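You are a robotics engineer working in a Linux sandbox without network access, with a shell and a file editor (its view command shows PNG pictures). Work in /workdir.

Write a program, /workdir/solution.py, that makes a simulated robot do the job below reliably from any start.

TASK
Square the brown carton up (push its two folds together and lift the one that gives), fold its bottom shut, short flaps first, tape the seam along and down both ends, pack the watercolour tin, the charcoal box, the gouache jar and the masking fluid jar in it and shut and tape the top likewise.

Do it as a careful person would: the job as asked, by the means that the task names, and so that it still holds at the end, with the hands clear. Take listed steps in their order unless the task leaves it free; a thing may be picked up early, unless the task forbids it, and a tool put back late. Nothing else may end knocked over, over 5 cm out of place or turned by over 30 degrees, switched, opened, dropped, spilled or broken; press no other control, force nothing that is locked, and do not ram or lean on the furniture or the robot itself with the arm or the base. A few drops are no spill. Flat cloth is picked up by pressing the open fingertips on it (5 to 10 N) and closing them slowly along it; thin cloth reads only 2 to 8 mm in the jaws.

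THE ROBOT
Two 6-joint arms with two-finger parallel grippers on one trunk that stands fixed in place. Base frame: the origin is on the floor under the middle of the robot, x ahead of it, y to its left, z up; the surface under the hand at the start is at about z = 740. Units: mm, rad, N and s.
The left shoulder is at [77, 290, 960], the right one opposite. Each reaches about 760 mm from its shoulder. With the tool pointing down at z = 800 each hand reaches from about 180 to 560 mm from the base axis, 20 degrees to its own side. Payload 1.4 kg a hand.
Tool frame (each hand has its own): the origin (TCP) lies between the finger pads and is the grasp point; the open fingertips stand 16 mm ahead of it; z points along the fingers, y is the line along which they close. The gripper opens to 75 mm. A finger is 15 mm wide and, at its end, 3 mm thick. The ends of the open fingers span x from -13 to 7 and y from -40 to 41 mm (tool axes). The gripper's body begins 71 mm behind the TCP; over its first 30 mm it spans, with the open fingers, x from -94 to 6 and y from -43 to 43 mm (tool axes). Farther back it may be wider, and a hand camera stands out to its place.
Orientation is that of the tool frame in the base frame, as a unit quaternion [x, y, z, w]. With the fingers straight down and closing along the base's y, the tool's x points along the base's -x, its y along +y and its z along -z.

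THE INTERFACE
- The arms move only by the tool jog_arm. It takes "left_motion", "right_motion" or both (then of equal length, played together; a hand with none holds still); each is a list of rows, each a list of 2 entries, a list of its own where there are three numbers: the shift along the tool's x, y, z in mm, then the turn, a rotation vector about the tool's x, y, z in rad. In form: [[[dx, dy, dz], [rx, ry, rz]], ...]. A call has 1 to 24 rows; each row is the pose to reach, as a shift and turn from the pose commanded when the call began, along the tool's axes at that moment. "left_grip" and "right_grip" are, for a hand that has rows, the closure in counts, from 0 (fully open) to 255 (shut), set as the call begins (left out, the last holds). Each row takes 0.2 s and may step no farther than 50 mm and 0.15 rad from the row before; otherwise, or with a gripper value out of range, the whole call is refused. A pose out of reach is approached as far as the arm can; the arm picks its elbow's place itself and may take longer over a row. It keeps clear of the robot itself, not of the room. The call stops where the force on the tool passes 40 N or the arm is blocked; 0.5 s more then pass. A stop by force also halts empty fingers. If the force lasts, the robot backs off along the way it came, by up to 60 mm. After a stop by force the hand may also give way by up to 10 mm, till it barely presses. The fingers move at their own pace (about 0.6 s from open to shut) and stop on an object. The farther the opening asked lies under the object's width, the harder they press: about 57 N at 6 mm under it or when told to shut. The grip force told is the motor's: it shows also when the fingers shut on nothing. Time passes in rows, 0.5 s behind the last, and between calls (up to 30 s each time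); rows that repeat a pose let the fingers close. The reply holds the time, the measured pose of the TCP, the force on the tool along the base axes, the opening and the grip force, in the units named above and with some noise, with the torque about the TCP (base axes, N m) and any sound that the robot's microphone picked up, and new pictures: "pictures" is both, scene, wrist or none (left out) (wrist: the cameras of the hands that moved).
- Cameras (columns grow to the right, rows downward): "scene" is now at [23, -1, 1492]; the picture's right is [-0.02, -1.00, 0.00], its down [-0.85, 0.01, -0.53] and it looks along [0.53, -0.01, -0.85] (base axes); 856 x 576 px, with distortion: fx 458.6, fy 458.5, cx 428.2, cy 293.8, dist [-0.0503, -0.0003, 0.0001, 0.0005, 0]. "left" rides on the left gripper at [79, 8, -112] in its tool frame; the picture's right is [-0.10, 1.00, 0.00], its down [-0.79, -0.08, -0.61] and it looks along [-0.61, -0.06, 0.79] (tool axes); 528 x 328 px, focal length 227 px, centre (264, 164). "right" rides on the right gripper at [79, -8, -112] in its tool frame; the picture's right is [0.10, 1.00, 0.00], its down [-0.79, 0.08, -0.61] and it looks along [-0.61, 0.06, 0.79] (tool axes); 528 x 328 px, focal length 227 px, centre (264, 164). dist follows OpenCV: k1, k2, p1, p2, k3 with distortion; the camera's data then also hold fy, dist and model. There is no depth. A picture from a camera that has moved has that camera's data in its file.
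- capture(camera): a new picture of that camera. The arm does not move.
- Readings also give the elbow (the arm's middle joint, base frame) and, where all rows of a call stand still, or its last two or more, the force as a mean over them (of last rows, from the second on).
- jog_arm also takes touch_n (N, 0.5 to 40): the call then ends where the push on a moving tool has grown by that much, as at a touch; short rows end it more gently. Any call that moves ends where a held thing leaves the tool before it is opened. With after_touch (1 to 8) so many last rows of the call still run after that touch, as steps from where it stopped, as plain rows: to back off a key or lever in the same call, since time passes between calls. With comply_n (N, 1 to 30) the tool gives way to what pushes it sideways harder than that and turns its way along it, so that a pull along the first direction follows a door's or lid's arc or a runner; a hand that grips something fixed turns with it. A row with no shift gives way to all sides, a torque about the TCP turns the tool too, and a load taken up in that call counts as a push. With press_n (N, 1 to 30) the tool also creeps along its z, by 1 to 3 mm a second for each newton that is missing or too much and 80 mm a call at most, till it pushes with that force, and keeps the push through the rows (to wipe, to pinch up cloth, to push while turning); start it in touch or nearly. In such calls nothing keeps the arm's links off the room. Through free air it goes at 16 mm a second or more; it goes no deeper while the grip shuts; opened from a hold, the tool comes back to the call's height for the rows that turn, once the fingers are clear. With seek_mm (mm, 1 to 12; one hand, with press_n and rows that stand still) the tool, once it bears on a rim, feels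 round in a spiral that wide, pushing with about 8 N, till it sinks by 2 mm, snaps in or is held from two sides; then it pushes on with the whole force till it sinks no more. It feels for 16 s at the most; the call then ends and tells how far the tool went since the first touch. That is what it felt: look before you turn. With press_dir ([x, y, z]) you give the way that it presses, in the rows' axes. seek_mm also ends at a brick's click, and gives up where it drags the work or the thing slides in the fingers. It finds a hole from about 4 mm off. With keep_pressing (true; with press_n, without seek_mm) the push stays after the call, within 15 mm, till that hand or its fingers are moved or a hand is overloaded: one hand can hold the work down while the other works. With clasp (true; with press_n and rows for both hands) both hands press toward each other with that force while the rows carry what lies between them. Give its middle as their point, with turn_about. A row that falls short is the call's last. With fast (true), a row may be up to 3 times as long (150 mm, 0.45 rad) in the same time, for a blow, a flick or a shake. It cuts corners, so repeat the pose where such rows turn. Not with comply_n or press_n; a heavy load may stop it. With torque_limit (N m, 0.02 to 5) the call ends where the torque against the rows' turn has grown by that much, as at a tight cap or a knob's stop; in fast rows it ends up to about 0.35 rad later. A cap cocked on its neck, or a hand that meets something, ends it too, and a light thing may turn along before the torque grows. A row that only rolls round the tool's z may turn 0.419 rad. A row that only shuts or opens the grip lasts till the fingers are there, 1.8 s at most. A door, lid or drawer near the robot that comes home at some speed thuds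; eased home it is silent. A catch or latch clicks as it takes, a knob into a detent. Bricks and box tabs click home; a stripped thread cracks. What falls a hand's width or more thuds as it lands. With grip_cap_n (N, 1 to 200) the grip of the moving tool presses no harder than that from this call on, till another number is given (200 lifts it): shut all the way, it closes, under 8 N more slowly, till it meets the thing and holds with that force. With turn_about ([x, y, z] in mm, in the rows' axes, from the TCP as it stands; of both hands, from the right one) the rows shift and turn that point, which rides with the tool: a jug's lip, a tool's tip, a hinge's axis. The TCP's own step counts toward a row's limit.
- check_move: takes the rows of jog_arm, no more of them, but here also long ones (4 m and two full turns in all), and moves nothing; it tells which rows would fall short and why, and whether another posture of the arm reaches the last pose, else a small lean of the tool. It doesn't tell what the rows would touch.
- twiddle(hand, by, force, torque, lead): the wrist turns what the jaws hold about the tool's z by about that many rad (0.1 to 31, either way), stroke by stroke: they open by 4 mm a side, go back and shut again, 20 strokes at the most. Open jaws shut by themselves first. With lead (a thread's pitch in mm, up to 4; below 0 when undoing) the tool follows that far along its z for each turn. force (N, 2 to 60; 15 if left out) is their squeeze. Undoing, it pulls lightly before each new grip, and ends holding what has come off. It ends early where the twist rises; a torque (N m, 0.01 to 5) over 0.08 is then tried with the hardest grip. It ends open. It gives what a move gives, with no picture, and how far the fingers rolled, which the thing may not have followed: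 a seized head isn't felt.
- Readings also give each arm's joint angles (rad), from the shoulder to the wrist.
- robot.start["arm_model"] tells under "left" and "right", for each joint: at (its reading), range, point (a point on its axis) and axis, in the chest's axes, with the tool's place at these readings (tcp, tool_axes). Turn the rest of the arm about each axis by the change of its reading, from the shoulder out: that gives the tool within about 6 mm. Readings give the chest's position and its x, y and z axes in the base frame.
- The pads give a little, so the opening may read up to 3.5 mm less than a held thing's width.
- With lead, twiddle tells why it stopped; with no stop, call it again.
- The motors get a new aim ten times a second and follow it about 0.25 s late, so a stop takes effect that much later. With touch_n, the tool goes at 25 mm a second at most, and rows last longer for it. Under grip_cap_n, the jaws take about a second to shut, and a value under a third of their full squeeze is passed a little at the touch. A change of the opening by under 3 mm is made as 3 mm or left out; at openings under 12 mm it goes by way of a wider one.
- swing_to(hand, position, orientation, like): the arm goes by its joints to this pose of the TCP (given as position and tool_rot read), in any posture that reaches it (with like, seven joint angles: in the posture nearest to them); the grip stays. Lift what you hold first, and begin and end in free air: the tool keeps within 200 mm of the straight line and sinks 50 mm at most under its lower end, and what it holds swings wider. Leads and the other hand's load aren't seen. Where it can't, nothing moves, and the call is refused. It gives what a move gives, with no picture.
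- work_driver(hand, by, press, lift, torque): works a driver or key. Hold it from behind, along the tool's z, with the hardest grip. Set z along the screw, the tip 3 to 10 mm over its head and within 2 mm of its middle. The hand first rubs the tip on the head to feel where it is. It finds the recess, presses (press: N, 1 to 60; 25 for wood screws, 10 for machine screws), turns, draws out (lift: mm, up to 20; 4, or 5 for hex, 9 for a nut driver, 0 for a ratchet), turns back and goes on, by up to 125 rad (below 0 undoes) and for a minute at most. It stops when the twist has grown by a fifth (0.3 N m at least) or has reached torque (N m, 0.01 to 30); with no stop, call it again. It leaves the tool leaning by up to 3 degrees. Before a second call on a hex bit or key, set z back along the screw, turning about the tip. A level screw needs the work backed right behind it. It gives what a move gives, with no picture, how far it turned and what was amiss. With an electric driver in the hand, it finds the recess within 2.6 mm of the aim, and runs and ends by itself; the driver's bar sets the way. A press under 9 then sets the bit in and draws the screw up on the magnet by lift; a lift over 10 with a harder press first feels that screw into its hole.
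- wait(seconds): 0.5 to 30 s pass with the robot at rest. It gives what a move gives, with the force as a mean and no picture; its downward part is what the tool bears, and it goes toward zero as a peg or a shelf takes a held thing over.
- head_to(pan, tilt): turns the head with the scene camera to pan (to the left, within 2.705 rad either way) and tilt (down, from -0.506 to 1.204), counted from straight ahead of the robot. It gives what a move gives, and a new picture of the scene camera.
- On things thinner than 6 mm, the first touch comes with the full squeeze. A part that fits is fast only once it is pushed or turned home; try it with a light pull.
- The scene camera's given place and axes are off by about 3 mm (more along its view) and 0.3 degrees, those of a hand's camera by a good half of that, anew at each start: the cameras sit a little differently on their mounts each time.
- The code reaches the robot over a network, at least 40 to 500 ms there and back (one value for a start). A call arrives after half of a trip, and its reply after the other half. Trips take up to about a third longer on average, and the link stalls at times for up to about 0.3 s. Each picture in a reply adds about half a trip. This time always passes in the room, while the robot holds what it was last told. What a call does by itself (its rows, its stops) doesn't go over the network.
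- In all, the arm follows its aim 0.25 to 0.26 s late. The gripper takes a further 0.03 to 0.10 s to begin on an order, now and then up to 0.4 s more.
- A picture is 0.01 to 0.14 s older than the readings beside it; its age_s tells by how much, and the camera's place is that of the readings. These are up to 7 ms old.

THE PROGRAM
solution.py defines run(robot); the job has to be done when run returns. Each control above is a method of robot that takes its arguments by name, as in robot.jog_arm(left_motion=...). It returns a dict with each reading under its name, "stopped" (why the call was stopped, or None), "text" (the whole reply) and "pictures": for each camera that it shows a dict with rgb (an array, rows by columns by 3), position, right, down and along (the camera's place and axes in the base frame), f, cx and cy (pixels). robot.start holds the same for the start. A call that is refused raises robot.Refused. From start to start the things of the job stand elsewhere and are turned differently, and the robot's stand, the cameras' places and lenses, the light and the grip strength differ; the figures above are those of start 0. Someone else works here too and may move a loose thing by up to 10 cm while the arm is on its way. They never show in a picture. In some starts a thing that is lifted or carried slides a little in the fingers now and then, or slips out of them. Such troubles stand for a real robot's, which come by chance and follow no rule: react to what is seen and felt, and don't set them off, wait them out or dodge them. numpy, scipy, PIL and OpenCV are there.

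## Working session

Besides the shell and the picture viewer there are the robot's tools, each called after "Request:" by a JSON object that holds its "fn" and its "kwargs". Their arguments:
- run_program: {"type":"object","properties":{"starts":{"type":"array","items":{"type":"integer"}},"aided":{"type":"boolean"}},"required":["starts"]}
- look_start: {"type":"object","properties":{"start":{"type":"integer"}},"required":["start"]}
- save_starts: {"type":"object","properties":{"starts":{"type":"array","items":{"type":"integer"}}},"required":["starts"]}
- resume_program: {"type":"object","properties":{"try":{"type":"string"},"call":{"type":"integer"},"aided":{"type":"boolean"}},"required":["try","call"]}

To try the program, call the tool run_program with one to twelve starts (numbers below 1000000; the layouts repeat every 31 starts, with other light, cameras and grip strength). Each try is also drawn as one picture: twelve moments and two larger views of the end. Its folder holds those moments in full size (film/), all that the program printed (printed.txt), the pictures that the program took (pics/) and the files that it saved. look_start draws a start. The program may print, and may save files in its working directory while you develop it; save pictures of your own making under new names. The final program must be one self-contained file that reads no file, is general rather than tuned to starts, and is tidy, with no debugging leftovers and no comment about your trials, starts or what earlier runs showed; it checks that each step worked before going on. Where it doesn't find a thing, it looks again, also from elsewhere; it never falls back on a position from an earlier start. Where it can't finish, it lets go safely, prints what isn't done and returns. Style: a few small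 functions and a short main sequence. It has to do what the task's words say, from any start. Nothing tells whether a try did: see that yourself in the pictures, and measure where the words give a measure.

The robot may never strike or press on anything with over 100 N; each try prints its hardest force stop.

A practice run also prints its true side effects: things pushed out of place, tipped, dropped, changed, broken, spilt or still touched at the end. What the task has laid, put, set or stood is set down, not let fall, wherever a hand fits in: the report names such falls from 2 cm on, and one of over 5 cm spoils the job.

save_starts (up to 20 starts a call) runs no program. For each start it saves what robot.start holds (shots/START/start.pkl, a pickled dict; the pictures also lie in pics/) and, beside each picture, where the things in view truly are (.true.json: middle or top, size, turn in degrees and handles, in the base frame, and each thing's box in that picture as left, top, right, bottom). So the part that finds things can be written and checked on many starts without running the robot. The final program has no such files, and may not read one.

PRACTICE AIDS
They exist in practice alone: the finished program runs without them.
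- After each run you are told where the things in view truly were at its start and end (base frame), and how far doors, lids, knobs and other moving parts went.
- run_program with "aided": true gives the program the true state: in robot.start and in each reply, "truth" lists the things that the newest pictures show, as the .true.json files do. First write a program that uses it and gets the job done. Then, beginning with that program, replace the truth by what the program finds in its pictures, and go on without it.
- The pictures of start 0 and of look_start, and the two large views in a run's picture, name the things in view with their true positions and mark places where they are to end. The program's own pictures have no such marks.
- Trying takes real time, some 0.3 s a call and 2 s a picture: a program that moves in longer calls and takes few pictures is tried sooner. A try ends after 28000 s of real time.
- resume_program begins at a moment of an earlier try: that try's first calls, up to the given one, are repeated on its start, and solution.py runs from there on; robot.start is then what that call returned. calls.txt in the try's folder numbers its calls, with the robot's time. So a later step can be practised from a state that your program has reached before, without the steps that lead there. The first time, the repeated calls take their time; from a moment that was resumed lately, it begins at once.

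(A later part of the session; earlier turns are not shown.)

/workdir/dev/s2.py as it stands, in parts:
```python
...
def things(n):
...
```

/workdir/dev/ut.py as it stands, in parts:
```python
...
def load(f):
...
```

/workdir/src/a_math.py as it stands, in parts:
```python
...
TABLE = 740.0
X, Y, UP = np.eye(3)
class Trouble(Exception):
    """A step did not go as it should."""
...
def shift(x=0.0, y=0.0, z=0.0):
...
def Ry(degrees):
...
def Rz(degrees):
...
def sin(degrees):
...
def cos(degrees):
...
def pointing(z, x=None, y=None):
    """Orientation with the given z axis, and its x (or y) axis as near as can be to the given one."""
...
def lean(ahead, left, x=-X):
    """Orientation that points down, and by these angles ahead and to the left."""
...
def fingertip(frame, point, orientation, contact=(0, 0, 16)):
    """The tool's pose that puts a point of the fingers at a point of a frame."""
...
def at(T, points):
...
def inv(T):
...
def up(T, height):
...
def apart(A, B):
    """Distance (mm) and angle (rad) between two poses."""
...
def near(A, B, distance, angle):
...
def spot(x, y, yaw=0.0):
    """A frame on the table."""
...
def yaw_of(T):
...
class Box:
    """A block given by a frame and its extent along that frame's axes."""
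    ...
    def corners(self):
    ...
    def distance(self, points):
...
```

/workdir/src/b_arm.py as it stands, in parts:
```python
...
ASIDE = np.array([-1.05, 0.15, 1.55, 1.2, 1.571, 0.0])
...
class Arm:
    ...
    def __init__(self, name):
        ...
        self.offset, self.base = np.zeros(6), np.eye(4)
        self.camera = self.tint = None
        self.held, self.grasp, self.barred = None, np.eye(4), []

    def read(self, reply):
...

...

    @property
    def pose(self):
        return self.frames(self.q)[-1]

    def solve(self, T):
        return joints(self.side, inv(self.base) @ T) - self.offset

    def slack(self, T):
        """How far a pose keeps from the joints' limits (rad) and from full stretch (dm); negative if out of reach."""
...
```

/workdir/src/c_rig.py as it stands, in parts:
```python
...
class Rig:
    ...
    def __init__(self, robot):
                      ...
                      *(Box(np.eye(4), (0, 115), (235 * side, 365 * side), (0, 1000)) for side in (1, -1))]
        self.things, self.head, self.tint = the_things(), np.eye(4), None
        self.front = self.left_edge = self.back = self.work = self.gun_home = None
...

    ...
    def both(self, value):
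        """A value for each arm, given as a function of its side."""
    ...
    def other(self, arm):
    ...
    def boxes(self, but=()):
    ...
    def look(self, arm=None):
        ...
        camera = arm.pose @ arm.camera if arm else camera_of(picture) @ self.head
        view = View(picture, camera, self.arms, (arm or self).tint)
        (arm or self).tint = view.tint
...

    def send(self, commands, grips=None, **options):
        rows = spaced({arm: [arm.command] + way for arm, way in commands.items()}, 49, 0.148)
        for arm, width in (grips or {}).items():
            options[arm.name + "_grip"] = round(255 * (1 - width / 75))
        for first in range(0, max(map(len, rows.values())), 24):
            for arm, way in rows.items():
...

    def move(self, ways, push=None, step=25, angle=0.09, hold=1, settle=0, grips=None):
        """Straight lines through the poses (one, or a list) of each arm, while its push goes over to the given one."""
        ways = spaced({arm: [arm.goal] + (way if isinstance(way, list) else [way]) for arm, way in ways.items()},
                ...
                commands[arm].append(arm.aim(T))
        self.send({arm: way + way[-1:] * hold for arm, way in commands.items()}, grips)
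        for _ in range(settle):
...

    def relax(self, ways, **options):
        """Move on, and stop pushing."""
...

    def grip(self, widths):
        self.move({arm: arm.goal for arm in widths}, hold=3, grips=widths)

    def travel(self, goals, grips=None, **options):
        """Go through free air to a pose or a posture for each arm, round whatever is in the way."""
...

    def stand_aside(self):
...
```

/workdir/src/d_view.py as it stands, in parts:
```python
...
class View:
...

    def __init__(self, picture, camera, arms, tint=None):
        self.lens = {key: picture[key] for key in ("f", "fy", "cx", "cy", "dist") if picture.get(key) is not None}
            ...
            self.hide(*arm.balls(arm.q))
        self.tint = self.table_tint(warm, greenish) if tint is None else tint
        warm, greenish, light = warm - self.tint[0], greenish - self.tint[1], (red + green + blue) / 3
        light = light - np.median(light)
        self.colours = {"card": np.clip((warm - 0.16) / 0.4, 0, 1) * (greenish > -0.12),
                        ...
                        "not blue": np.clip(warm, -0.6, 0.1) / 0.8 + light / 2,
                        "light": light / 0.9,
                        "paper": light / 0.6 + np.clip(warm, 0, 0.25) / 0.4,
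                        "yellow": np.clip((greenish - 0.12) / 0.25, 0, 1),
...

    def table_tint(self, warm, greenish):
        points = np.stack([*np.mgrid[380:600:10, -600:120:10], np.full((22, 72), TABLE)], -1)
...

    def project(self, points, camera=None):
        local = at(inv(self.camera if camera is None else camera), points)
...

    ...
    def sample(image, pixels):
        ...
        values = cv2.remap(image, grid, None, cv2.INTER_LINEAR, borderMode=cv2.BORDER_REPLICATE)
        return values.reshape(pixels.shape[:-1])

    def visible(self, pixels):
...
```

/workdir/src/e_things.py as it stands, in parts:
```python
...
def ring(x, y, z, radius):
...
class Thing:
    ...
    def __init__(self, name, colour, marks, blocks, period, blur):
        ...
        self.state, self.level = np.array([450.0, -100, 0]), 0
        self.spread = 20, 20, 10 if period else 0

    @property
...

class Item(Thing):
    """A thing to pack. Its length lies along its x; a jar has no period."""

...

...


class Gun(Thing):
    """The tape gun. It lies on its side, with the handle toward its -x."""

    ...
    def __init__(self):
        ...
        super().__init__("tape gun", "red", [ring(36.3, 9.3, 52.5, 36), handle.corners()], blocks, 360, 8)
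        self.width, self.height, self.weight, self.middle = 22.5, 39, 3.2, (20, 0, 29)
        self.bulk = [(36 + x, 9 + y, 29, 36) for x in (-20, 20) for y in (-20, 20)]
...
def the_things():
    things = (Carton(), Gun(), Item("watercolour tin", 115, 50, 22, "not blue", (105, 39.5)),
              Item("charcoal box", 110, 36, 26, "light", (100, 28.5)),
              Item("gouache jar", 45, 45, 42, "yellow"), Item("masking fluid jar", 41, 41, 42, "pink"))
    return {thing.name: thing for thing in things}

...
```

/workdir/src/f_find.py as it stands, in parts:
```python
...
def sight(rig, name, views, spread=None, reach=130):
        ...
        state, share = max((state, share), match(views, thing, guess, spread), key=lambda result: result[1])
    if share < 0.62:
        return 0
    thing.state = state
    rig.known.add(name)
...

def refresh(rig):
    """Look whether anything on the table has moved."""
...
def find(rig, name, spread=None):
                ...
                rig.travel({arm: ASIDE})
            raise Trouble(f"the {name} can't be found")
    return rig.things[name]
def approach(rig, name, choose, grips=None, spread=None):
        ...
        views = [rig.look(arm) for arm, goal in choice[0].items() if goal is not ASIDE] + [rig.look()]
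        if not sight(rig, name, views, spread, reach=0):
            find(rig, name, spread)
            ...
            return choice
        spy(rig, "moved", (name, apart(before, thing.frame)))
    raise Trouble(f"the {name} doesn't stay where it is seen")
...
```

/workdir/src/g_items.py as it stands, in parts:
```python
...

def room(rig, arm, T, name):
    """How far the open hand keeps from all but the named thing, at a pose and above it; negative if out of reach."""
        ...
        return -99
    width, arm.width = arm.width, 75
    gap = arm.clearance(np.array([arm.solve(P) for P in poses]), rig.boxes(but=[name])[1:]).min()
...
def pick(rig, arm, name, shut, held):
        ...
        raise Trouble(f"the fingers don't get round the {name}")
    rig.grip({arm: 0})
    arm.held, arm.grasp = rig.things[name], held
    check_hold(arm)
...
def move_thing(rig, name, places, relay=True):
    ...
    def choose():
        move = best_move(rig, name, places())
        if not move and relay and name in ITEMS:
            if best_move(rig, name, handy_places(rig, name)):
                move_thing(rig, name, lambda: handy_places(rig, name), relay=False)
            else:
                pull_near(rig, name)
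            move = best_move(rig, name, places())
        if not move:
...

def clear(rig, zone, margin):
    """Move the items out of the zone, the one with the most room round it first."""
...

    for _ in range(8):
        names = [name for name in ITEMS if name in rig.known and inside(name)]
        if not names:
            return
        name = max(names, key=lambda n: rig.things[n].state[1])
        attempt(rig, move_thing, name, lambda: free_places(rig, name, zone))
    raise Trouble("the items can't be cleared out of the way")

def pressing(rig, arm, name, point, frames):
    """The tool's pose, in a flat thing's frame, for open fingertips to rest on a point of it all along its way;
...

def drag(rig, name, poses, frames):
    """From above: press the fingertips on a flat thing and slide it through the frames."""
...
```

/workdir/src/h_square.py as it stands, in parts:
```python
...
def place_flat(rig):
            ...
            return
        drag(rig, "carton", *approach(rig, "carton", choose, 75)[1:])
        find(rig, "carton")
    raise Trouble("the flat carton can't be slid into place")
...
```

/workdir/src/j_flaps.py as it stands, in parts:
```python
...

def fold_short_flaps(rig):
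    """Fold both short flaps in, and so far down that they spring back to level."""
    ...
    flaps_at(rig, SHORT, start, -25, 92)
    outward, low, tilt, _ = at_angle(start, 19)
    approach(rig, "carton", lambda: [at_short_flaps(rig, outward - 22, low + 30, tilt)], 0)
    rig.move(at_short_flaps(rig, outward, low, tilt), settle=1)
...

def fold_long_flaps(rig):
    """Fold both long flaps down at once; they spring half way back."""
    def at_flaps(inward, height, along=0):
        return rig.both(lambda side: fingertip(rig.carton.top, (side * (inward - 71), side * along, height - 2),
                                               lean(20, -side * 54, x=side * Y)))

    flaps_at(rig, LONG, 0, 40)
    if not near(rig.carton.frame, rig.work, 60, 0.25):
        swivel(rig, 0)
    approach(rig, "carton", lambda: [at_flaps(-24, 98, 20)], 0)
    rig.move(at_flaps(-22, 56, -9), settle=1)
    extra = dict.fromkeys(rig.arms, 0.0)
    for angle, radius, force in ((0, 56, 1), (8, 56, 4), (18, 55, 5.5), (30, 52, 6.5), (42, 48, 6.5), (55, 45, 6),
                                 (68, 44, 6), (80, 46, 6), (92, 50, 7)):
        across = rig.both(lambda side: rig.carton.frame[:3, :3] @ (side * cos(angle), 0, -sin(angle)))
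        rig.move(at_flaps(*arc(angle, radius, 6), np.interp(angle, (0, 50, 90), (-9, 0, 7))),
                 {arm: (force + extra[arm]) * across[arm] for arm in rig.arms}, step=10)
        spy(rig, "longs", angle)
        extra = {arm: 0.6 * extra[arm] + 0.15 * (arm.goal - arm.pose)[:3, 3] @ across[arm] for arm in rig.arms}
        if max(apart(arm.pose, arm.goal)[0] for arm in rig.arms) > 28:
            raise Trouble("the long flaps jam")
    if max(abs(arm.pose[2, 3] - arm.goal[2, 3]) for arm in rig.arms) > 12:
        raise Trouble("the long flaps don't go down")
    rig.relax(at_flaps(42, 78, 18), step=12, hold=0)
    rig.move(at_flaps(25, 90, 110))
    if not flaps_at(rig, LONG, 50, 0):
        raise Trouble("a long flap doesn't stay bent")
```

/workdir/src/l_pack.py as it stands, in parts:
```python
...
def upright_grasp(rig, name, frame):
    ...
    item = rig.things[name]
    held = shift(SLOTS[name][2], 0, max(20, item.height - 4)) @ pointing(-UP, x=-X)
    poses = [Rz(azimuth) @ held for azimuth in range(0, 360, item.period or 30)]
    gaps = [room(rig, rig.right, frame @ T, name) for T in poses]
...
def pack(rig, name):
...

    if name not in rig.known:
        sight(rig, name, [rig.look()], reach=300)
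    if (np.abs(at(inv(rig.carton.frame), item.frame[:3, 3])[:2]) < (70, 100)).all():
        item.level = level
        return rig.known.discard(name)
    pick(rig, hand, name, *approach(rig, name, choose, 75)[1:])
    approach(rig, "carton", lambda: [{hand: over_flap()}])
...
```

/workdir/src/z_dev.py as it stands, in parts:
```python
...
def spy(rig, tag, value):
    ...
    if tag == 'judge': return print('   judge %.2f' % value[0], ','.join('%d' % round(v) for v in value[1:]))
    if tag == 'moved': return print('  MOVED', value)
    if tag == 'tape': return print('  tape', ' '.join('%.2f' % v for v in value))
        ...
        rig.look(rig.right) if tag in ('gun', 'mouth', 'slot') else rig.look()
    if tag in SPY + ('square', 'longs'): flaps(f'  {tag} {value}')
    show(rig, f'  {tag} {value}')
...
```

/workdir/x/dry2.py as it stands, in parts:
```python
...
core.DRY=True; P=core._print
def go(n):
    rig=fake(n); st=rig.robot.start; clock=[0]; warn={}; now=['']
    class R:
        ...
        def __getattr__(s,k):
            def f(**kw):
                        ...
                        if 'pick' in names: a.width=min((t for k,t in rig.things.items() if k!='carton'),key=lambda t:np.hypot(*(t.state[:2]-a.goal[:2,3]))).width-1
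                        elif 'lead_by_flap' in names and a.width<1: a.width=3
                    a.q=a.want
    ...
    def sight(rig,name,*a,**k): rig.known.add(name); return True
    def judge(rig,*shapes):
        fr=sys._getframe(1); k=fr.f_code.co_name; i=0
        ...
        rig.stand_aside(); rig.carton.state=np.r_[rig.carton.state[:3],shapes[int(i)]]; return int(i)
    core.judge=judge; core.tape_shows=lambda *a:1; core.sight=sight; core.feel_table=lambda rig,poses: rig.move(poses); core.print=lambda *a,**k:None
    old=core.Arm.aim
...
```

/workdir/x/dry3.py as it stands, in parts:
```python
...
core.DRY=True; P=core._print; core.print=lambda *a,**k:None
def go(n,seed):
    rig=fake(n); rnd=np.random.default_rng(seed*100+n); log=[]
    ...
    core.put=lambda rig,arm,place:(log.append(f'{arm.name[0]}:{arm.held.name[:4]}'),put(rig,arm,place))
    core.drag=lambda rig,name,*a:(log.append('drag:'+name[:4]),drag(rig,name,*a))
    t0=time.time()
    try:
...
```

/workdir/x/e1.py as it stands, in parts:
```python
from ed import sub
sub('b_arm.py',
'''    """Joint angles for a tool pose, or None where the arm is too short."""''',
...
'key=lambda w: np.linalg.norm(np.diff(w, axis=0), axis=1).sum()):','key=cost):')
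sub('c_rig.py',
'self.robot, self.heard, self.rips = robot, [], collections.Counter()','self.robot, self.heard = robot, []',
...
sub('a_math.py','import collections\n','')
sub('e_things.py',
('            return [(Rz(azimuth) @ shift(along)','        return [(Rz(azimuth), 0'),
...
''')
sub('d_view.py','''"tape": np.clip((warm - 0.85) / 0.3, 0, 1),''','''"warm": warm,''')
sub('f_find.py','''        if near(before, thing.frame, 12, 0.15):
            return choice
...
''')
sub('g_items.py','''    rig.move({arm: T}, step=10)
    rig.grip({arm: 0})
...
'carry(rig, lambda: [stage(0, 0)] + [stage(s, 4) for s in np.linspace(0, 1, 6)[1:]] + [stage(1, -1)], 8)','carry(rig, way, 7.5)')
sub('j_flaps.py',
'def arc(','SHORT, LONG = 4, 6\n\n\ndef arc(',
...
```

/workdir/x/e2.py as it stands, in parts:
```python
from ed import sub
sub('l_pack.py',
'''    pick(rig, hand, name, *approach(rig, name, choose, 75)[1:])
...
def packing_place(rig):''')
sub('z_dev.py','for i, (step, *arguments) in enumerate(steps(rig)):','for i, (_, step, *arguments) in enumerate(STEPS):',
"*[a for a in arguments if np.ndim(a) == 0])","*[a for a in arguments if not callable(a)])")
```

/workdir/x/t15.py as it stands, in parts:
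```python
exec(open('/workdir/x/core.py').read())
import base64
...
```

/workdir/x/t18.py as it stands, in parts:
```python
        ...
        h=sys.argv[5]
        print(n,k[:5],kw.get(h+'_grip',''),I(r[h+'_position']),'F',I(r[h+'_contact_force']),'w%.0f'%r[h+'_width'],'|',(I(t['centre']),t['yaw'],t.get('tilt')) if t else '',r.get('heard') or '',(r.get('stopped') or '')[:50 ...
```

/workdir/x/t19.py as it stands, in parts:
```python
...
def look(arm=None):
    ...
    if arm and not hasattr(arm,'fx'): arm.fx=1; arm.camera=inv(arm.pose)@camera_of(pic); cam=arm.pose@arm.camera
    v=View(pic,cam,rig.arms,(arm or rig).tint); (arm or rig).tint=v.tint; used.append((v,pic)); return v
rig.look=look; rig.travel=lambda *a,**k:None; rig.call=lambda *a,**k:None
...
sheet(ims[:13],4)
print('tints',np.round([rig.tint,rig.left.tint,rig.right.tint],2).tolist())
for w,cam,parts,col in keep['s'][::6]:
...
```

View /workdir/x/a.png

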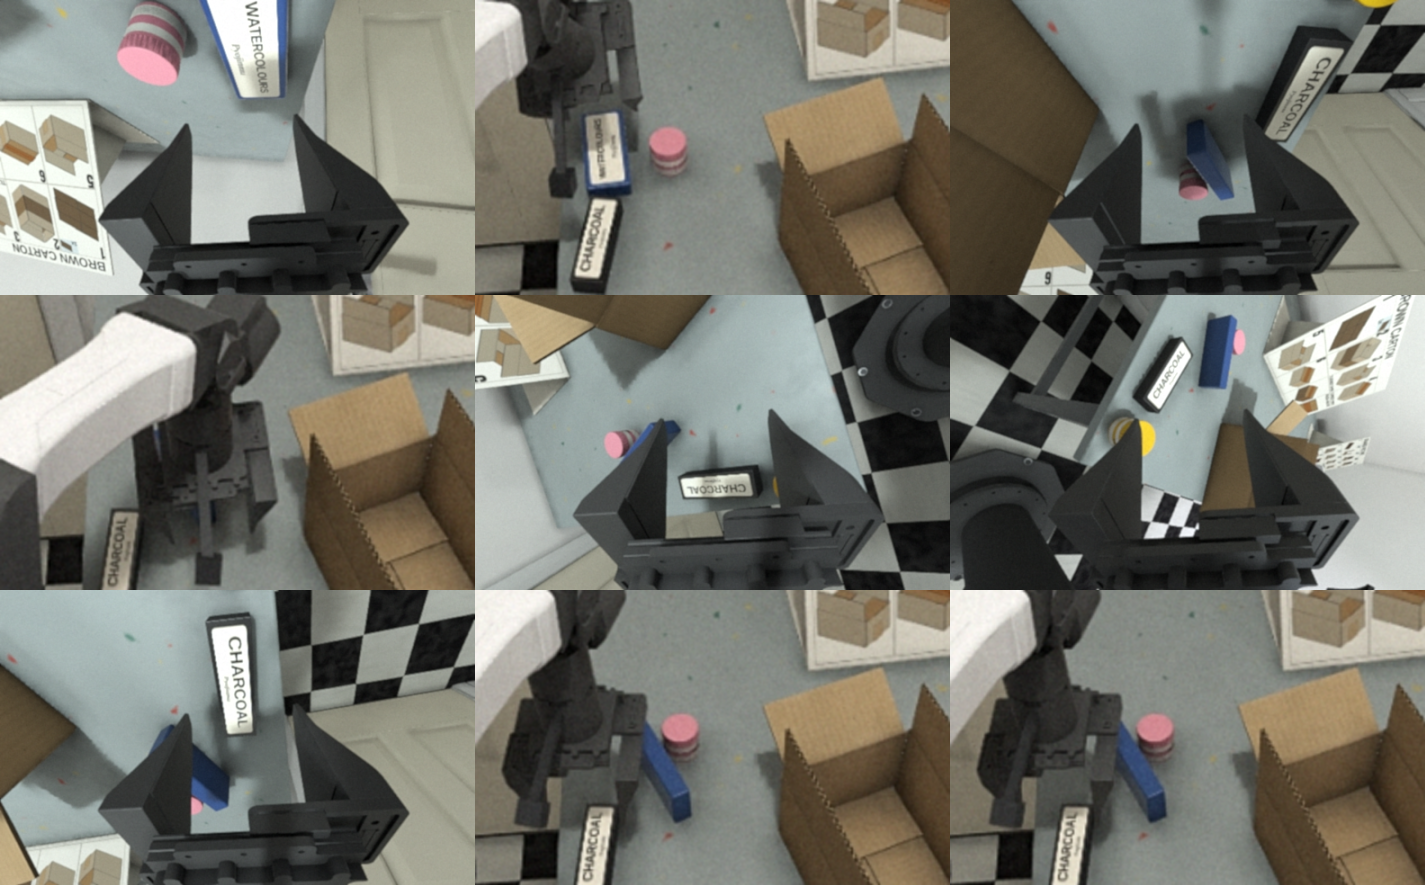

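```bash
cd /workdir; grep -E "^SNAP 11" runs/076_start11/log.txt; sed -i "s/t\['yaw'\]/t.get('yaw')/" x/t18.py; n=$(grep -E "^SNAP 11" runs/076_start11/log.txt | cut -d' ' -f3); python3 x/t18.py 076_start11 $n $((n+20)) tin left;  python3 x/t18.py 076_start25 40 62 charcoal left | head -12; python3 - <<'E'
import pickle
D=pickle.load(open('/workdir/runs/076_start11/dev.pkl','rb')); n0=D['snaps']['11'][0]
import numpy as np; np.set_printoptions(precision=2,suppress=True)
for n,A in D['arms']:
    if n0<n<n0+11:
        for a in A:
            if a[0]=='left': print(n,a[6][:3,3].round(),a[6][:3,2],a[1],a[4])
E
```

```text
SNAP 11 421 t=661
423 jog_a 187 695,102,848 F -4,1,1 w20 | ('730,126,751', 151.0, 0)  
427 jog_a  215,579,1002 F 0,1,0 w20 | ('730,126,751', 151.0, 0)  
429 jog_a  476,333,894 F -3,0,0 w20 | ('730,126,751', 151.0, 0)  
430 jog_a  716,115,802 F -6,2,0 w20 | ('731,126,751', 151.0, 0)  
431 jog_a  716,115,794 F -4,2,5 w20 | ('731,126,751', 151.0, 0)  
432 jog_a  494,40,770 F 3,-1,0 w20 | ('731,126,751', 151.0, 0)  
433 jog_a  490,30,776 F 1,0,-1 w20 | ('731,126,751', 151.0, 0)  
434 jog_a  481,16,850 F 1,0,-1 w20 | ('731,126,751', 151.0, 0)  
436 jog_a  217,580,1004 F 0,-1,0 w20 | ('731,126,751', 151.0, 0)  
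438 jog_a  214,577,997 F 0,1,1 w20 | ('731,126,751', 151.0, 0)  
439 jog_a  216,579,1075 F -1,-2,-3 w20 | ('731,126,751', 151.0, 0)  
440 swing  220,583,1082 F -1,-2,-2 w20 | ('731,126,751', 151.0, 0)  
441 jog_a  221,583,1082 F -2,-1,-2 w20 | ('731,126,751', 151.0, 0)  
40 swing  499,48,786 F 0,-1,2 w75 | ('527,104,753', 104.0, 0)  
41 jog_a  500,37,953 F -3,3,-1 w75 | ('527,104,753', 104.0, 0)  
42 swing  502,36,955 F -2,2,-1 w75 | ('527,104,753', 104.0, 0)  
43 jog_a  221,582,1006 F 1,2,2 w75 | ('527,104,753', 104.0, 0)  
45 jog_a 0 523,91,832 F -4,2,1 w75 | ('527,104,753', 104.0, 0)  
48 jog_a  524,101,796 F 2,-1,1 w75 | ('527,104,753', 104.0, 0)  
49 jog_a  523,98,794 F 4,0,-1 w75 | ('527,104,753', 104.0, 0)  
50 jog_a  526,99,766 F -1,0,1 w75 | ('527,104,753', 104.0, 0)  
51 jog_a 255 526,99,764 F -1,0,2 w33 | ('527,105,753', 104.0, 0)  
52 jog_a  524,98,801 F 0,0,-2 w33 | ('525,106,787', 104.0, 0)  
53 jog_a  446,207,800 F 2,-1,0 w33 | ('446,210,783', 82.0, 0)  
54 jog_a  450,202,800 F 2,-1,-2 w33 | ('451,207,783', 81.0, 2)  
423 [698. 125. 832.] [ 0.78  0.27 -0.56] [0.4  1.12 0.94 0.13 2.12 0.43] [0. 0. 0.]
427 [ 223.  565. 1004.] [ 0.04  0.12 -0.99] [-1.05  0.15  1.55  1.2   1.57  0.  ] [0. 0. 0.]
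429 [717. 131. 780.] [ 0.78  0.27 -0.56] [0.37 1.3  0.79 0.09 2.11 0.42] [0. 0. 0.]
430 [717. 131. 780.] [ 0.78  0.27 -0.56] [0.37 1.3  0.79 0.09 2.11 0.42] [0. 0. 0.]
431 [717. 131. 777.] [ 0.78  0.27 -0.56] [0.37 1.31 0.79 0.08 2.11 0.42] [ 0.  0. -6.]
```

```bash
cd /workdir; n=$(grep -B1 -E "^STEP .* pack water" runs/074_start11/log.txt | head -1| cut -d' ' -f3); python3 x/t18.py 074_start11 $n $((n+24)) tin left; cd x; python3 - <<'E'
from core import *
D=devlog('074_start11')
for n,A in D['arms']:
    for a in A:
        if a[0]=='left' and a[6][0,3]>640 and 400<n<520: print(n,a[6][:3,3].round(),a[6][:3,2].round(2),a[4])
P,log=pictures(rundir('076_start11')); ims=[]
for n,c,f,last,r in P:
    if n in (424,425,426,428): im=loadpic(f)['rgb']; ims.append(im if c!='scene' else cv2.resize(im[100:264,220:484],(528,328),interpolation=cv2.INTER_CUBIC))
sheet(ims,2,scale=.8)
E
```

```text
453 jog_a 0 700,85,844 F -4,2,1 w75 | ('730,126,751', 151.0, 0)  
457 jog_a  220,584,1004 F 2,2,1 w75 | ('730,126,751', 151.0, 0)  
459 jog_a  642,155,844 F -3,0,-2 w75 | ('730,126,751', 151.0, 0)  
460 jog_a  714,91,833 F -6,2,2 w75 | ('730,126,751', 151.0, 0)  
461 jog_a  707,97,808 F -5,2,1 w75 | ('730,126,751', 151.0, 0)  
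462 jog_a  734,93,820 F -17,6,7 w75 | ('726,130,751', 146.0, 0)  
463 jog_a 255 715,103,778 F 1,-1,0 w50 | ('733,125,753', 115.0, 5)  stopped in row 1 (left hand): the force on the too
464 jog_a 51 724,100,794 F 5,-3,0 w60 | ('739,120,751', 116.0, 0)  
465 jog_a  696,95,924 F 1,-1,-1 w60 | ('739,120,751', 116.0, 0)  
466 jog_a  696,95,923 F 2,-1,-1 w60 | ('739,120,751', 116.0, 0)  
467 jog_a  221,587,994 F 1,2,1 w60 | ('739,120,751', 116.0, 0)  
469 jog_a 0 716,107,863 F -4,2,0 w75 | ('739,120,751', 116.0, 0)  
470 jog_a 0 716,107,863 F -4,1,0 w75 | ('739,120,751', 116.0, 0)  
473 jog_a  741,119,838 F -5,2,2 w75 | ('739,120,751', 116.0, 0)  
474 jog_a  732,112,813 F -2,1,1 w75 | ('739,120,751', 116.0, 0)  
475 jog_a  741,112,795 F -6,2,2 w75 | ('739,121,751', 115.0, 0)  
453 [699. 112. 823.] [ 0.7  0.2 -0.7] [0. 0. 0.]
459 [708. 114. 794.] [ 0.7  0.2 -0.7] [0. 0. 0.]
460 [708. 114. 794.] [ 0.7  0.2 -0.7] [0. 0. 0.]
461 [708. 114. 794.] [ 0.7  0.2 -0.7] [0. 0. 0.]
462 [716. 117. 765.] [ 0.7  0.2 -0.7] [0. 0. 0.]
463 [716. 117. 765.] [ 0.7  0.2 -0.7] [0. 0. 0.]
464 [715. 121. 760.] [ 0.7  0.2 -0.6] [0. 0. 0.]
465 [693. 114. 884.] [ 0.7  0.2 -0.6] [0. 0. 0.]
469 [715. 129. 817.] [ 0.8  0.  -0.6] [0. 0. 0.]
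470 [715. 129. 817.] [ 0.8  0.  -0.6] [0. 0. 0.]
473 [732. 135. 789.] [ 0.8 -0.  -0.6] [0. 0. 0.]
474 [732. 135. 789.] [ 0.8 -0.  -0.6] [0. 0. 0.]
475 [742. 134. 760.] [ 0.8 -0.  -0.6] [0. 0. 0.]
476 [742. 134. 760.] [ 0.8 -0.  -0.6] [0. 0. 0.]
477 [731. 135. 793.] [ 0.8 -0.  -0.6] [0. 0. 0.]
```

View /workdir/x/a.png

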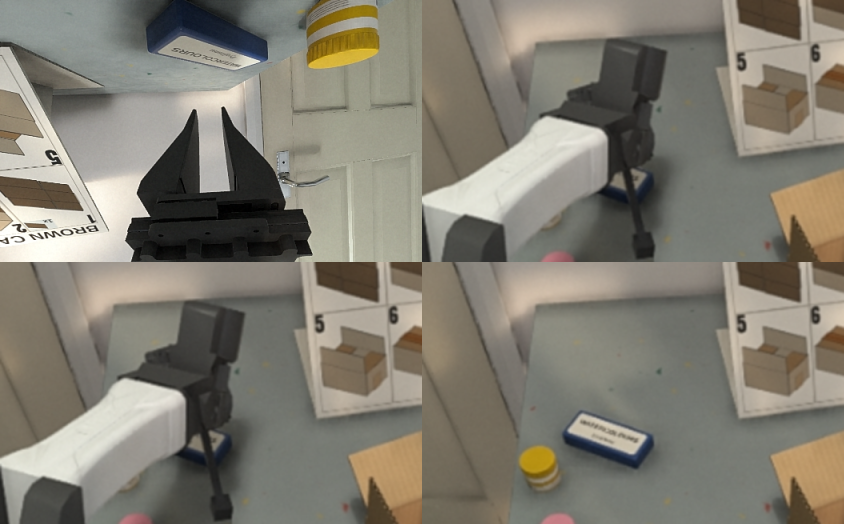

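```bash
cd /workdir/x; cp -r ../src /tmp/src_076; cat > e3.py <<'E'
from ed import sub
# ---- tint
sub('b_arm.py','        self.camera = self.tint = None\n','        self.camera, self.table_colours = None, []\n')
sub('c_rig.py',
'self.things, self.head, self.tint = the_things(), np.eye(4), None','self.things, self.head, self.table_colours = the_things(), np.eye(4), []',
('        view = View(picture, camera','    def send('),
'''        table = patch(range(380, 600, 10), range(-650, 130, 10), TABLE)
        bare = np.min([box.distance(table) for box in self.boxes()[1:]], 0) > 25
        return View(picture, camera, self.arms, table[bare], (arm or self).table_colours)

''',
'''            options[arm.name + "_grip"] = round(255 * (1 - width / 75))
''','''            options.update({arm.name + "_grip": round(255 * (1 - width / 75)), "grip_cap_n": cap})
''',
'def send(self, commands, grips=None, **options):\n','def send(self, commands, grips=None, cap=200):\n        options = {}\n',
'settle=0, grips=None):\n        """Straight','settle=0, **options):\n        """Straight',
'for arm, way in commands.items()}, grips)','for arm, way in commands.items()}, **options)',
('    def grip(self, widths):','    def travel('),'''    def grip(self, widths, cap=200):
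        """Open or shut the fingers; they press no harder than the cap (N)."""
        self.move({arm: arm.goal for arm in widths}, hold=3 if cap == 200 else 6, grips=widths, cap=cap)

''')
sub('d_view.py','def __init__(self, picture, camera, arms, tint=None):','def __init__(self, picture, camera, arms, bare, table_colours):',
('        self.tint = self.table_tint','        light = light - np.median'),
'''        if len(table_colours) < 6:
            pixels = self.project(bare)
            table_colours.append(self.sample(np.dstack([warm, greenish]), pixels)[self.visible(pixels)])
        table = np.vstack([*table_colours, [0, 0]])
        tint = np.median(table[table[:, 0] <= np.percentile(table[:, 0], 35)], 0).astype(np.float32)
        warm, greenish, light = warm - tint[0], greenish - tint[1], (red + green + blue) / 3
''',
('    def table_tint(','    def project('),'',
'''                        "light": light / 0.9,
''','''                        "blue": np.clip((-warm - 0.2) / 0.3, 0, 1),
                        "black": np.clip((-light - 0.4) / 0.5, 0, 1) * (np.abs(warm - 0.05) < 0.3),
                        "light": light / 0.9,
''',
'return values.reshape(pixels.shape[:-1])','return values.reshape(pixels.shape[:-1] + image.shape[2:])')
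# ---- stances
sub('e_things.py',
('class Item(Thing):','class Gun('),'''def block(length, width, height):
    return (-length / 2, length / 2), (-width / 2, width / 2), (0, height)


class Item(Thing):
    """A thing to pack; its length lies along its x. Each of its stances, the proper one first, gives its size, the
    colour and the shape that it is known by, and its period, which an upright jar has none of."""

    def __init__(self, name, *stances):
        super().__init__(name, None, [], [], 0, 4)
        self.stances, self.weight, self.cap, self.hue = stances, 0.8, 22, stances[-1][1]
        self.lie(0)

    def lie(self, stance):
        (length, width, height), self.colour, mark, self.period = self.stances[stance]
        self.length, self.width, self.height, self.middle = length, width, height, (0, 0, height / 2)
        self.marks, self.blocks = [mark], [block(length, width, height)]
        self.rim = patch(np.linspace(-length / 2, length / 2, 5), (-width / 2, width / 2), 5)
        self.bulk = [(x * (length - width) / 2, 0, height / 2, 0.6 * width) for x in (-1, 0, 1)]

    def ways_to_hold(self):
        """Where fingers may take it: the way they come from, the place along it, and a twist and a tilt."""
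        if self.period:
            places, twists = (0,) + (-20, 20, -38, 38) * (self.length > 90), (0, -14, 14) + (-28, 28) * (self.width < 40)
            return [(Rz(azimuth) @ shift(along), abs(along) / 40, twist, tilt) for azimuth in (0, 180)
                    for along in places for twist in twists for tilt in (0, -12, 12)]
        return [(Rz(azimuth), 0, 0, tilt) for azimuth in range(0, 360, 15) for tilt in (0, -12, 12)]


def flat_item(name, size, colour, label, label_colour):
    """A flat box with a label on top. It may also lie on its face or stand on its edge."""
    length, width, height = size
    return Item(name, (size, label_colour, patch(*block(*label, 0)[:2], height), 180),
                *((size, colour, Box(np.eye(4), *block(*size)).corners(), 180) for size in (size, (length, height, width))))


def jar(name, width, colour):
    """A jar with a coloured lid. It may also lie on its side."""
    lid = np.vstack([ring(0, 0, z, 21.3) for z in (28.5, 42)])
    return Item(name, ((width, width, 42), colour, lid, 0),
                ((42, width, width), colour, at(shift(-21, 0, width / 2) @ Ry(90), lid), 360))


''',
'''        self.spread = 20, 20, 10 if period else 0
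''','''
    @property
    def spread(self):
        return 20, 20, 10 * bool(self.period)
''',
'self.width, self.height, self.weight, self.middle = 22.5, 39, 3.2, (20, 0, 29)','self.width, self.height, self.weight, self.middle, self.cap = 22.5, 39, 3.2, (20, 0, 29), 200',
('    things = (Carton(), Gun(), Item(','    return {thing.name'),
'''    things = (Carton(), Gun(), flat_item("watercolour tin", (115, 50, 22), "blue", (105, 39.5), "not blue"),
              flat_item("charcoal box", (110, 36, 26), "black", (100, 28.5), "light"),
              jar("gouache jar", 45, "yellow"), jar("masking fluid jar", 41, "pink"))
''')
sub('f_find.py',
'''    if share < 0.62:
        return 0
''','''    others = [rig.things[other] for other in rig.known & set(ITEMS) if other != name]
    if share < 0.62 or name in ITEMS and any(np.hypot(*(state[:2] - other.state[:2])) < 25 for other in others):
        return 0
''',
('def refresh(rig):','def judge('),'',
'''            raise Trouble(f"the {name} can't be found")''','''            rig.known -= {name} & set(ITEMS)
            raise Trouble(f"the {name} can't be found")''',
('        if not sight(rig, name, views, spread, reach=0):','        spy(rig, "moved"'),
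'''        seen = sight(rig, name, views, spread, reach=0)
        if not seen:
            find(rig, name, spread)
        if near(before, thing.frame, 12, 0.15):
            if not seen:
                rig.travel(choice[0])
            return choice
''')
sub('g_items.py',
'    rig.grip({arm: 0})\n    arm.held','    rig.grip({arm: 0}, rig.things[name].cap)\n    arm.held',
'''                pull_near(rig, name)
''','''                shove(rig, name, (-38, 38), 6)
                find(rig, name)
''',
('def drag(rig',None),'''def drag(rig, name, poses, frames, force):
    """From above: set the fingertips down with this force, and slide a thing with them through the frames."""
    start = rig.things[name].frame
    rig.move({arm: up(start @ T, 3) for arm, T in poses.items()}, step=15, settle=1)
    rig.move({arm: start @ T for arm, T in poses.items()}, dict.fromkeys(poses, -force * UP), hold=2)
    rig.move({arm: [F @ T for F in frames] for arm, T in poses.items()}, step=14, angle=0.06, settle=1)
    rig.relax({arm: hover(frames[-1] @ T) for arm, T in poses.items()})


def shove(rig, name, places, height):
    """Push on the side of a flat item, at one of the places along it: at an end to turn it, high up to lay it flat."""
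    item = rig.things[name]
    hand = rig.left if item.state[1] > -60 else rig.right

    def choose():
        shoulder = at(inv(item.frame), (60, 300 * hand.side, 0))
        side = np.sign(shoulder[1])
        frames = [item.frame @ shift(y=-side * way) for way in np.linspace(0, 66, 5)]
        for along in sorted(places, key=lambda along: along * shoulder[0]):
            T = pressing(rig, hand, name, (along, side * (item.width / 2 + 16), height), frames)
            if T is not None:
                return {hand: hover(item.frame @ T), rig.other(hand): ASIDE}, {hand: T}, frames
        raise Trouble(f"no hand gets at the {name}")

    if item.length < 90:
        raise Trouble(f"no hand reaches the {name}")
    drag(rig, name, *approach(rig, name, choose, 0)[1:], 0)


def shows_in_carton(rig, name):
    """Look into the open carton with the right hand; tells whether the item's colour shows in it."""
    rig.travel({rig.right: rig.carton.frame @ shift(0, -50, 205) @ Rz(90) @ pointing(-UP, x=-X), rig.left: ASIDE})
    view = rig.look(rig.right)
    inside = view.project(at(rig.carton.frame, patch(range(-62, 63, 2), range(-92, 93, 2), 30)))
    shown = (view.sample(view.colours[rig.things[name].hue], inside) > 0.7) & view.visible(inside)
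    spy(rig, "packed", shown.sum())
    return shown.sum() > 60


def best_stance(rig, name, views, reach):
    """Seek an item in each of the views, in each way that it can lie; tells whether it is found."""
    item, results = rig.things[name], []
    place = item.state
    for stance, first in itertools.product(range(len(item.stances)), range(len(views))):
        item.lie(stance)
        item.state = place
        rig.known.discard(name)
        share = sight(rig, name, views[first:] + views[:first], reach=reach)
        results.append((share * (1 if stance else 1.2), stance, item.state))
    share, stance, item.state = max(results, key=lambda result: result[0])
    spy(rig, "stance", (name, [round(r[0], 2) for r in results], stance, item.state))
    item.lie(stance)
    rig.known = rig.known | {name} if share else rig.known - {name}
    return share > 0


def recover(rig, name):
    """Find an item that has slipped from the fingers, and lay it flat if it stands on its edge."""
    item = rig.things[name]
    if rig.carton.state[8] == 3 and apart(item.frame, rig.carton.frame)[0] < 220 and shows_in_carton(rig, name):
        item.level = 8
        return
    for _ in range(3):
        rig.stand_aside()
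        views = [rig.look()]
        best_stance(rig, name, views, 300)
        hand = rig.left if item.state[1] > -120 else rig.right
        for posture in outlooks(rig, hand, np.r_[item.state[:2], TABLE], 2):
            rig.travel({hand: posture}, hold=3)
            views.append(rig.look(hand))
        if not best_stance(rig, name, views, 120):
            raise Trouble(f"the {name} is lost")
        if item.height < item.width + 5:
            return
        shove(rig, name, (0, -25, 25), item.height - 12)
    raise Trouble(f"the {name} can't be laid flat")


def refresh(rig):
    """Look whether anything on the table has moved, and for whatever has slipped from the fingers."""
    view = rig.look()
    loose = [name for name in ("tape gun", *ITEMS) if not rig.things[name].level]
    for name in loose:
        if name in rig.known or name not in ITEMS:
            sight(rig, name, [view])
    for name in loose:
        if name not in rig.known and name in ITEMS:
            recover(rig, name)
''')
sub('h_square.py','''        drag(rig, "carton", *approach(rig, "carton", choose, 75)[1:])
''','''        _, poses, frames = approach(rig, "carton", choose, 75)
        drag(rig, "carton", poses, frames, 6)
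        rig.carton.expect(frames[-1])
''')
sub('l_pack.py','max(20, item.height - 4))','21 if item.period else 38)',
'range(0, 360, item.period or 30)','range(0, 360, 180 if item.period else 30)',
('    if name not in rig.known:\n        sight','    pick(rig, hand'),'    if item.level:\n        return\n',
('    item.level = level\n    rig.known.add',None),'''    if not shows_in_carton(rig, name):
        raise Trouble(f"the {name} doesn't show in the carton")
    item.level = level
''')
# ---- flaps
sub('j_flaps.py',
'def fold_short_flaps(rig):','''def true_up(rig):
    """Pinch both short flaps with the hands held square, which squares the standing carton's walls."""
    def astride(height):
        return rig.both(lambda side: rig.carton.top @ shift(0, side * 102, height) @ lean(15, 0))

    approach(rig, "carton", lambda: [astride(105)], 50)
    rig.move(astride(46), step=15, settle=1)
    rig.grip(dict.fromkeys(rig.arms, 0))
    rig.move(astride(46), settle=1)
    spy(rig, "true", 0)
    rig.grip(dict.fromkeys(rig.arms, 50))
    rig.move(astride(105))
    rig.carton.state[3] = 88
    if not flaps_at(rig, SHORT, 0, 92) or abs(rig.carton.state[3] - 90) > 8:
        raise Trouble("the carton's walls are askew")


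def fold_short_flaps(rig):''',
'''    outward, low, tilt, _ = at_angle(start, 19)
''','''    if abs(rig.carton.state[3] - 90) > 5.5 and not rig.carton.state[4:6].any():
        true_up(rig)
    outward, low, tilt, _ = at_angle(start, 19)
''',
('def fold_long_flaps(rig):',None),'''def fold_long_flaps(rig):
    """Fold both long flaps down at once; they spring half way back.

    The fingertips slide on the card, so each pushes square to its flap, and the carton is watched since it shifts."""
    carton = rig.carton

    def at_flaps(inward, height, along):
        return rig.both(lambda side: fingertip(carton.top, (side * (inward - 71), side * along, height - 2),
                                               lean(20, -side * 54, x=side * Y)))

    def reached(arm):
        x, _, z = at(inv(carton.top) @ arm.pose, (0, 0, 16))
        return np.degrees(np.arctan2(arm.side * x + 71, z + 2) + 6 / max(np.hypot(arm.side * x + 71, z + 2), 30))

    def fold_to(angle, angles, forces):
        across = {arm: carton.frame[:3, :3] @ (arm.side * cos(a), 0, -sin(a)) for arm, a in angles.items()}
        rig.move(at_flaps(*arc(angle, 54, 6), np.interp(angle, (0, 50, 90), (-9, 0, 7))),
                 {arm: forces[arm] * across[arm] for arm in rig.arms}, step=10)
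        spy(rig, "longs", (round(angle), *(round(reached(arm)) for arm in rig.arms), *carton.state[:3].round()))
        return {arm: (arm.goal - arm.pose)[:3, 3] @ across[arm] for arm in rig.arms}

    flaps_at(rig, LONG, 0, 40)
    if not near(carton.frame, rig.work, 60, 0.25):
        swivel(rig, 0)
    approach(rig, "carton", lambda: [at_flaps(-24, 98, 20)], 0)
    rig.move(at_flaps(-22, 56, -9), settle=1)
    for angle, force in (0, 1), (8, 4), (18, 5.5), (30, 6.5):
        forces = dict.fromkeys(rig.arms, force)
        lags = fold_to(angle, dict.fromkeys(rig.arms, angle), forces)
    for _ in range(12):
        carton.state[6:8] = np.clip([reached(rig.right), reached(rig.left)], 0, 90)
        sight(rig, "carton", [rig.look()], (8, 5, 3, 0, 0, 0, 6, 6), reach=0)
        angles = {arm: reached(arm) for arm in rig.arms}
        if min(angles.values()) > 82:
            break
        aim = min(min(angles.values()) + 15, 93)
        forces = {arm: np.clip(forces[arm] + 0.15 * lags[arm], 3, 11) for arm in rig.arms}
        lags = fold_to(aim, {arm: (angles[arm] + aim) / 2 for arm in rig.arms}, forces)
        if max(apart(arm.pose, arm.goal)[0] for arm in rig.arms) > 30:
            raise Trouble("the long flaps jam")
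    else:
        raise Trouble("the long flaps don't go down")
    fold_to(93, dict.fromkeys(rig.arms, 88), dict.fromkeys(rig.arms, 8))
    rig.relax(at_flaps(42, 78, 18), step=12, hold=0)
    rig.move(at_flaps(25, 90, 110))
    if not flaps_at(rig, LONG, 50, 0):
        raise Trouble("a long flap doesn't stay bent")
''')
sub('z_dev.py',"    if tag == 'moved':","    if tag in ('stance', 'packed'): return print('  ', tag, value)\n    if tag == 'longs': return flaps(f'  longs {value} F ' + ' '.join('%.1f/%.0f' % (np.linalg.norm(a.push), apart(a.pose, a.goal)[0]) for a in rig.arms))\n    if tag == 'moved':",
"SPY + ('square', 'longs')","SPY + ('square', 'true')")
E
python3 e3.py && python3 - <<'E'
import re
s=open('/workdir/x/dry2.py').read()
s=s.replace("core.tape_shows=lambda *a:1;","core.tape_shows=lambda *a:1; core.shows_in_carton=lambda rig,n:(rig.travel({rig.right: rig.carton.frame @ shift(0, -50, 205) @ Rz(90) @ pointing(-UP, x=-X), rig.left: ASIDE}),1);")
s=s.replace("elif 'lead_by_flap' in names","elif {'lead_by_flap','true_up'}&set(names)").replace("core.judge=judge;","core.judge=judge; core.shove=fakeshove;")
s=s.replace("def go(n):","""def fakeshove(rig,name,*a):
    shove(rig,name,*a); t=rig.things[name]; sh=at(inv(t.frame),(60,300,0)); side=np.sign(sh[1]); end=-np.sign(sh[0])
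    t.expect(t.frame@shift(-end*34)@Rz(-35*side*end)@shift(end*34)); P('shove',name)
def go(n):""",1)
open('/workdir/x/dry2.py','w').write(s)
t=open('/workdir/x/dry3.py').read()
t=t.replace("def go(n,seed):",s[s.index('def fakeshove'):s.index('def go(n)')].replace("; P('shove',name)","; P('shove',end=' ')")+"def go(n,seed):").replace("core.sight=sight;","core.sight=sight; core.shove=fakeshove; core.shows_in_carton=lambda *a:1;").replace("    core.drag=lambda rig,name,*a:(log.append('drag:'+name[:4]),drag(rig,name,*a))\n","")
open('/workdir/x/dry3.py','w').write(t)
u=open('/workdir/x/t19.py').read()
u=u.replace("v=View(pic,cam,rig.arms,(arm or rig).tint); (arm or rig).tint=v.tint;","v=mkview(rig,pic,cam,arm);")
u=u[:u.index("print('tints'")]
open('/workdir/x/t19.py','w').write(u)
open('/workdir/x/core.py','a').write('''def mkview(rig,pic,cam,arm):
    table=patch(range(380,600,10),range(-650,130,10),TABLE); bare=np.min([b.distance(table) for b in rig.boxes()[1:]],0)>25
    return View(pic,cam,rig.arms,table[bare],(arm or rig).table_colours)
''')
E
python3 t19.py 076_start27 | tail -1 | sed 's/np.int64//g'; python3 dry2.py 11 | cut -c1-500
```

```text
 [((178), 179), ((144), 151), ((141), 152), ((122), 134), ((134), 142), ((115), 127), ((133), 135), ((144), 148), ((148), 163), ((123), 158), ((124), 142), ((94), 125), ((109), 110)]
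11 t=494 cpu 14 FAIL 11 ('no hand gets at the watercolour tin', ['pack', 'approach', 'choose', 'move_thing', 'approach', 'choose', 'fakeshove', 'shove', 'approach', 'choose'])
```

```bash
cd /workdir/x; cat > t21.py <<'E'
from core import *
rig=fake(11); it=rig.things[ITEMS[0]]; hand=rig.left
print({k[:4]:t.state[:3] for k,t in rig.things.items()})
for jar in ((675,211),(400,200)):
  rig.things['gouache jar'].state[:2]=jar; rig.things['masking fluid jar'].state[:2]=450,200; rig.known-={'carton','charcoal box'}
  sh=at(inv(it.frame),(60,300,0)); side=np.sign(sh[1])
  for along in (-38,38):
    frames=[it.frame@shift(y=-side*w) for w in np.linspace(0,66,3)]; point=(along,side*41,6)
    m=at(frames[1],point); out=np.degrees(np.arctan2(m[1]-300,m[0]-60))-yaw_of(frames[1])
    for pitch in (35,43,50,56):
        T=shift(*point)@Rz(out)@Ry(-pitch)@pointing(-UP,x=-X)@shift(-7,0,-16)
        print(along,m.round(),pitch,[(round(hand.slack(F@T),2),round(room(rig,hand,F@T,ITEMS[0]))) for F in frames],np.round(lowest(hand,T,0)),round(T[2,3]))
E
python3 t21.py | sed 's/np.float64//g'
```

```text
{'cart': array([ 472.5, -158.5,   -2. ]), 'tape': array([ 553., -535.,   26.]), 'wate': array([730., 126., 241.]), 'char': array([436.,  66.,   6.]), 'goua': array([687., -66., 105.]), 'mask': array([565., 178., -84.])}
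-38 [741. 163. 746.] 35 [((-0.21), -99), ((-0.52), -99), ((-0.84), -99)] [ 17. -29.] 23
-38 [741. 163. 746.] 43 [((0.12), -2), ((-0.19), -99), ((-0.51), -99)] [16. -8.] 22
-38 [741. 163. 746.] 50 [((0.38), -7), ((0.07), -99), ((-0.25), -99)] [16. 10.] 22
-38 [741. 163. 746.] 56 [((0.58), -10), ((0.26), 4), ((-0.05), -99)] [15. 26.] 21
38 [705.  97. 746.] 35 [((-0.01), -99), ((-0.33), -99), ((-0.65), -99)] [ 17. -29.] 23
38 [705.  97. 746.] 43 [((0.32), 7), ((-0.0), -99), ((-0.33), -99)] [16. -8.] 22
38 [705.  97. 746.] 50 [((0.58), 3), ((0.26), 23), ((-0.07), -99)] [16. 10.] 22
38 [705.  97. 746.] 56 [((0.78), -1), ((0.45), 17), ((0.13), 7)] [15. 26.] 21
-38 [741. 163. 746.] 35 [((-0.21), -99), ((-0.52), -99), ((-0.84), -99)] [ 17. -29.] 23
-38 [741. 163. 746.] 43 [((0.12), 72), ((-0.19), -99), ((-0.51), -99)] [16. -8.] 22
-38 [741. 163. 746.] 50 [((0.38), 63), ((0.07), -99), ((-0.25), -99)] [16. 10.] 22
-38 [741. 163. 746.] 56 [((0.58), 52), ((0.26), 56), ((-0.05), -99)] [15. 26.] 21
38 [705.  97. 746.] 35 [((-0.01), -99), ((-0.33), -99), ((-0.65), -99)] [ 17. -29.] 23
38 [705.  97. 746.] 43 [((0.32), 39), ((-0.0), -99), ((-0.33), -99)] [16. -8.] 22
38 [705.  97. 746.] 50 [((0.58), 34), ((0.26), 31), ((-0.07), -99)] [16. 10.] 22
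38 [705.  97. 746.] 56 [((0.78), 22), ((0.45), 32), ((0.13), 7)] [15. 26.] 21
```

```bash
cd /workdir/x; cat > e4.py <<'E'
from ed import sub
sub('g_items.py',
('''            if best_move(rig, name, handy_places(rig, name)):''','''            move = best_move(rig, name, places())
        if not move:
'''),'''            bring_near(rig, name)
''',
('def clear(rig, zone, margin):','    for _ in range(8)'),'''def items_in(rig, zone, margin):
    """The items that lie in a zone, from left to right."""
    items = [rig.things[name] for name in ITEMS if name in rig.known]
    return [item.name for item in sorted(items, key=lambda item: -item.state[1])
            if min(box.distance(at(item.frame, item.rim)).min() for box in zone) < margin]


def bring_near(rig, name):
    """Carry an item to where it is easy to take; if need be, clear the way to it and turn it first."""
    def stuck():
        return not best_move(rig, name, handy_places(rig, name))

    x, y, _ = rig.things[name].state
    lane = [Box(spot(x, y, np.degrees(np.arctan2(y - 300, x - 60))), (-200, 30), (-85, 85), (0, 99))]
    for other in items_in(rig, lane, 0):
        if other != name and stuck() and best_move(rig, other, free_places(rig, other, lane)):
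            move_thing(rig, other, lambda: free_places(rig, other, lane), relay=False)
    if stuck():
        shove(rig, name, (-38, 38), 11)
        find(rig, name)
    move_thing(rig, name, lambda: handy_places(rig, name), relay=False)


def clear(rig, zone, margin):
''',
'''        names = [name for name in ITEMS if name in rig.known and inside(name)]
''','''        names = items_in(rig, zone, margin)
''',
'''        name = max(names, key=lambda n: rig.things[n].state[1])
        attempt(rig, move_thing, name, lambda: free_places(rig, name, zone))''','''        attempt(rig, move_thing, names[0], lambda: free_places(rig, names[0], zone))''',
('def pressing(','def drag('),'''def touching(rig, arm, name, point, frames, rolls=(0,), width=75):
    """The tool's pose, in a thing's frame, for the fingertips to stay at a point of it all along its way;
    None if there is none."""
    halfway = frames[len(frames) // 2]
    x, y, _ = at(halfway, point)
    outward = np.degrees(np.arctan2(y - 300 * arm.side, x - 60)) - yaw_of(halfway)
    for pitch, swerve, roll in itertools.product((15, 25, 35, 43, 50, 56, 62), (0, -20, 20, -40, 40), rolls):
        T = shift(*point) @ Rz(outward + swerve) @ Ry(-pitch) @ lean(0, 0) @ Rz(roll) @ shift(3 if roll else -7, 0, -16)
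        if T[2, 3] > lowest(arm, T, width)[1] + 4 and all(room(rig, arm, F @ T, name, width) > 0 for F in frames):
            return T
    return None


''',
'def room(rig, arm, T, name):','def room(rig, arm, T, name, width=75):','width, arm.width = arm.width, 75','width, arm.width = arm.width, width',
'np.linspace(0, 66, 5)','np.linspace(0, 60, 5)',
'T = pressing(rig, hand, name, (along, side * (item.width / 2 + 16), height), frames)','T = touching(rig, hand, name, (along, side * (item.width / 2 + 14), height), frames, (90, -90), 0)')
s=open('/workdir/src/h_square.py').read().replace('pressing(rig','touching(rig'); open('/workdir/src/h_square.py','w').write(s)
E
python3 e4.py; (python3 dry3.py 0 $(seq 0 2 30) > /tmp/a0 &  python3 dry3.py 0 $(seq 1 2 30) > /tmp/a1; wait); sort -n /tmp/a0 /tmp/a1 | grep -E "FAIL|shove|Error"; cat /tmp/a0 /tmp/a1 | wc -l
```

```text
shove 11 cpu10 l:char r:goua | l:mask l:goua l:wate FAIL no hand can move the watercolour tin
31
```

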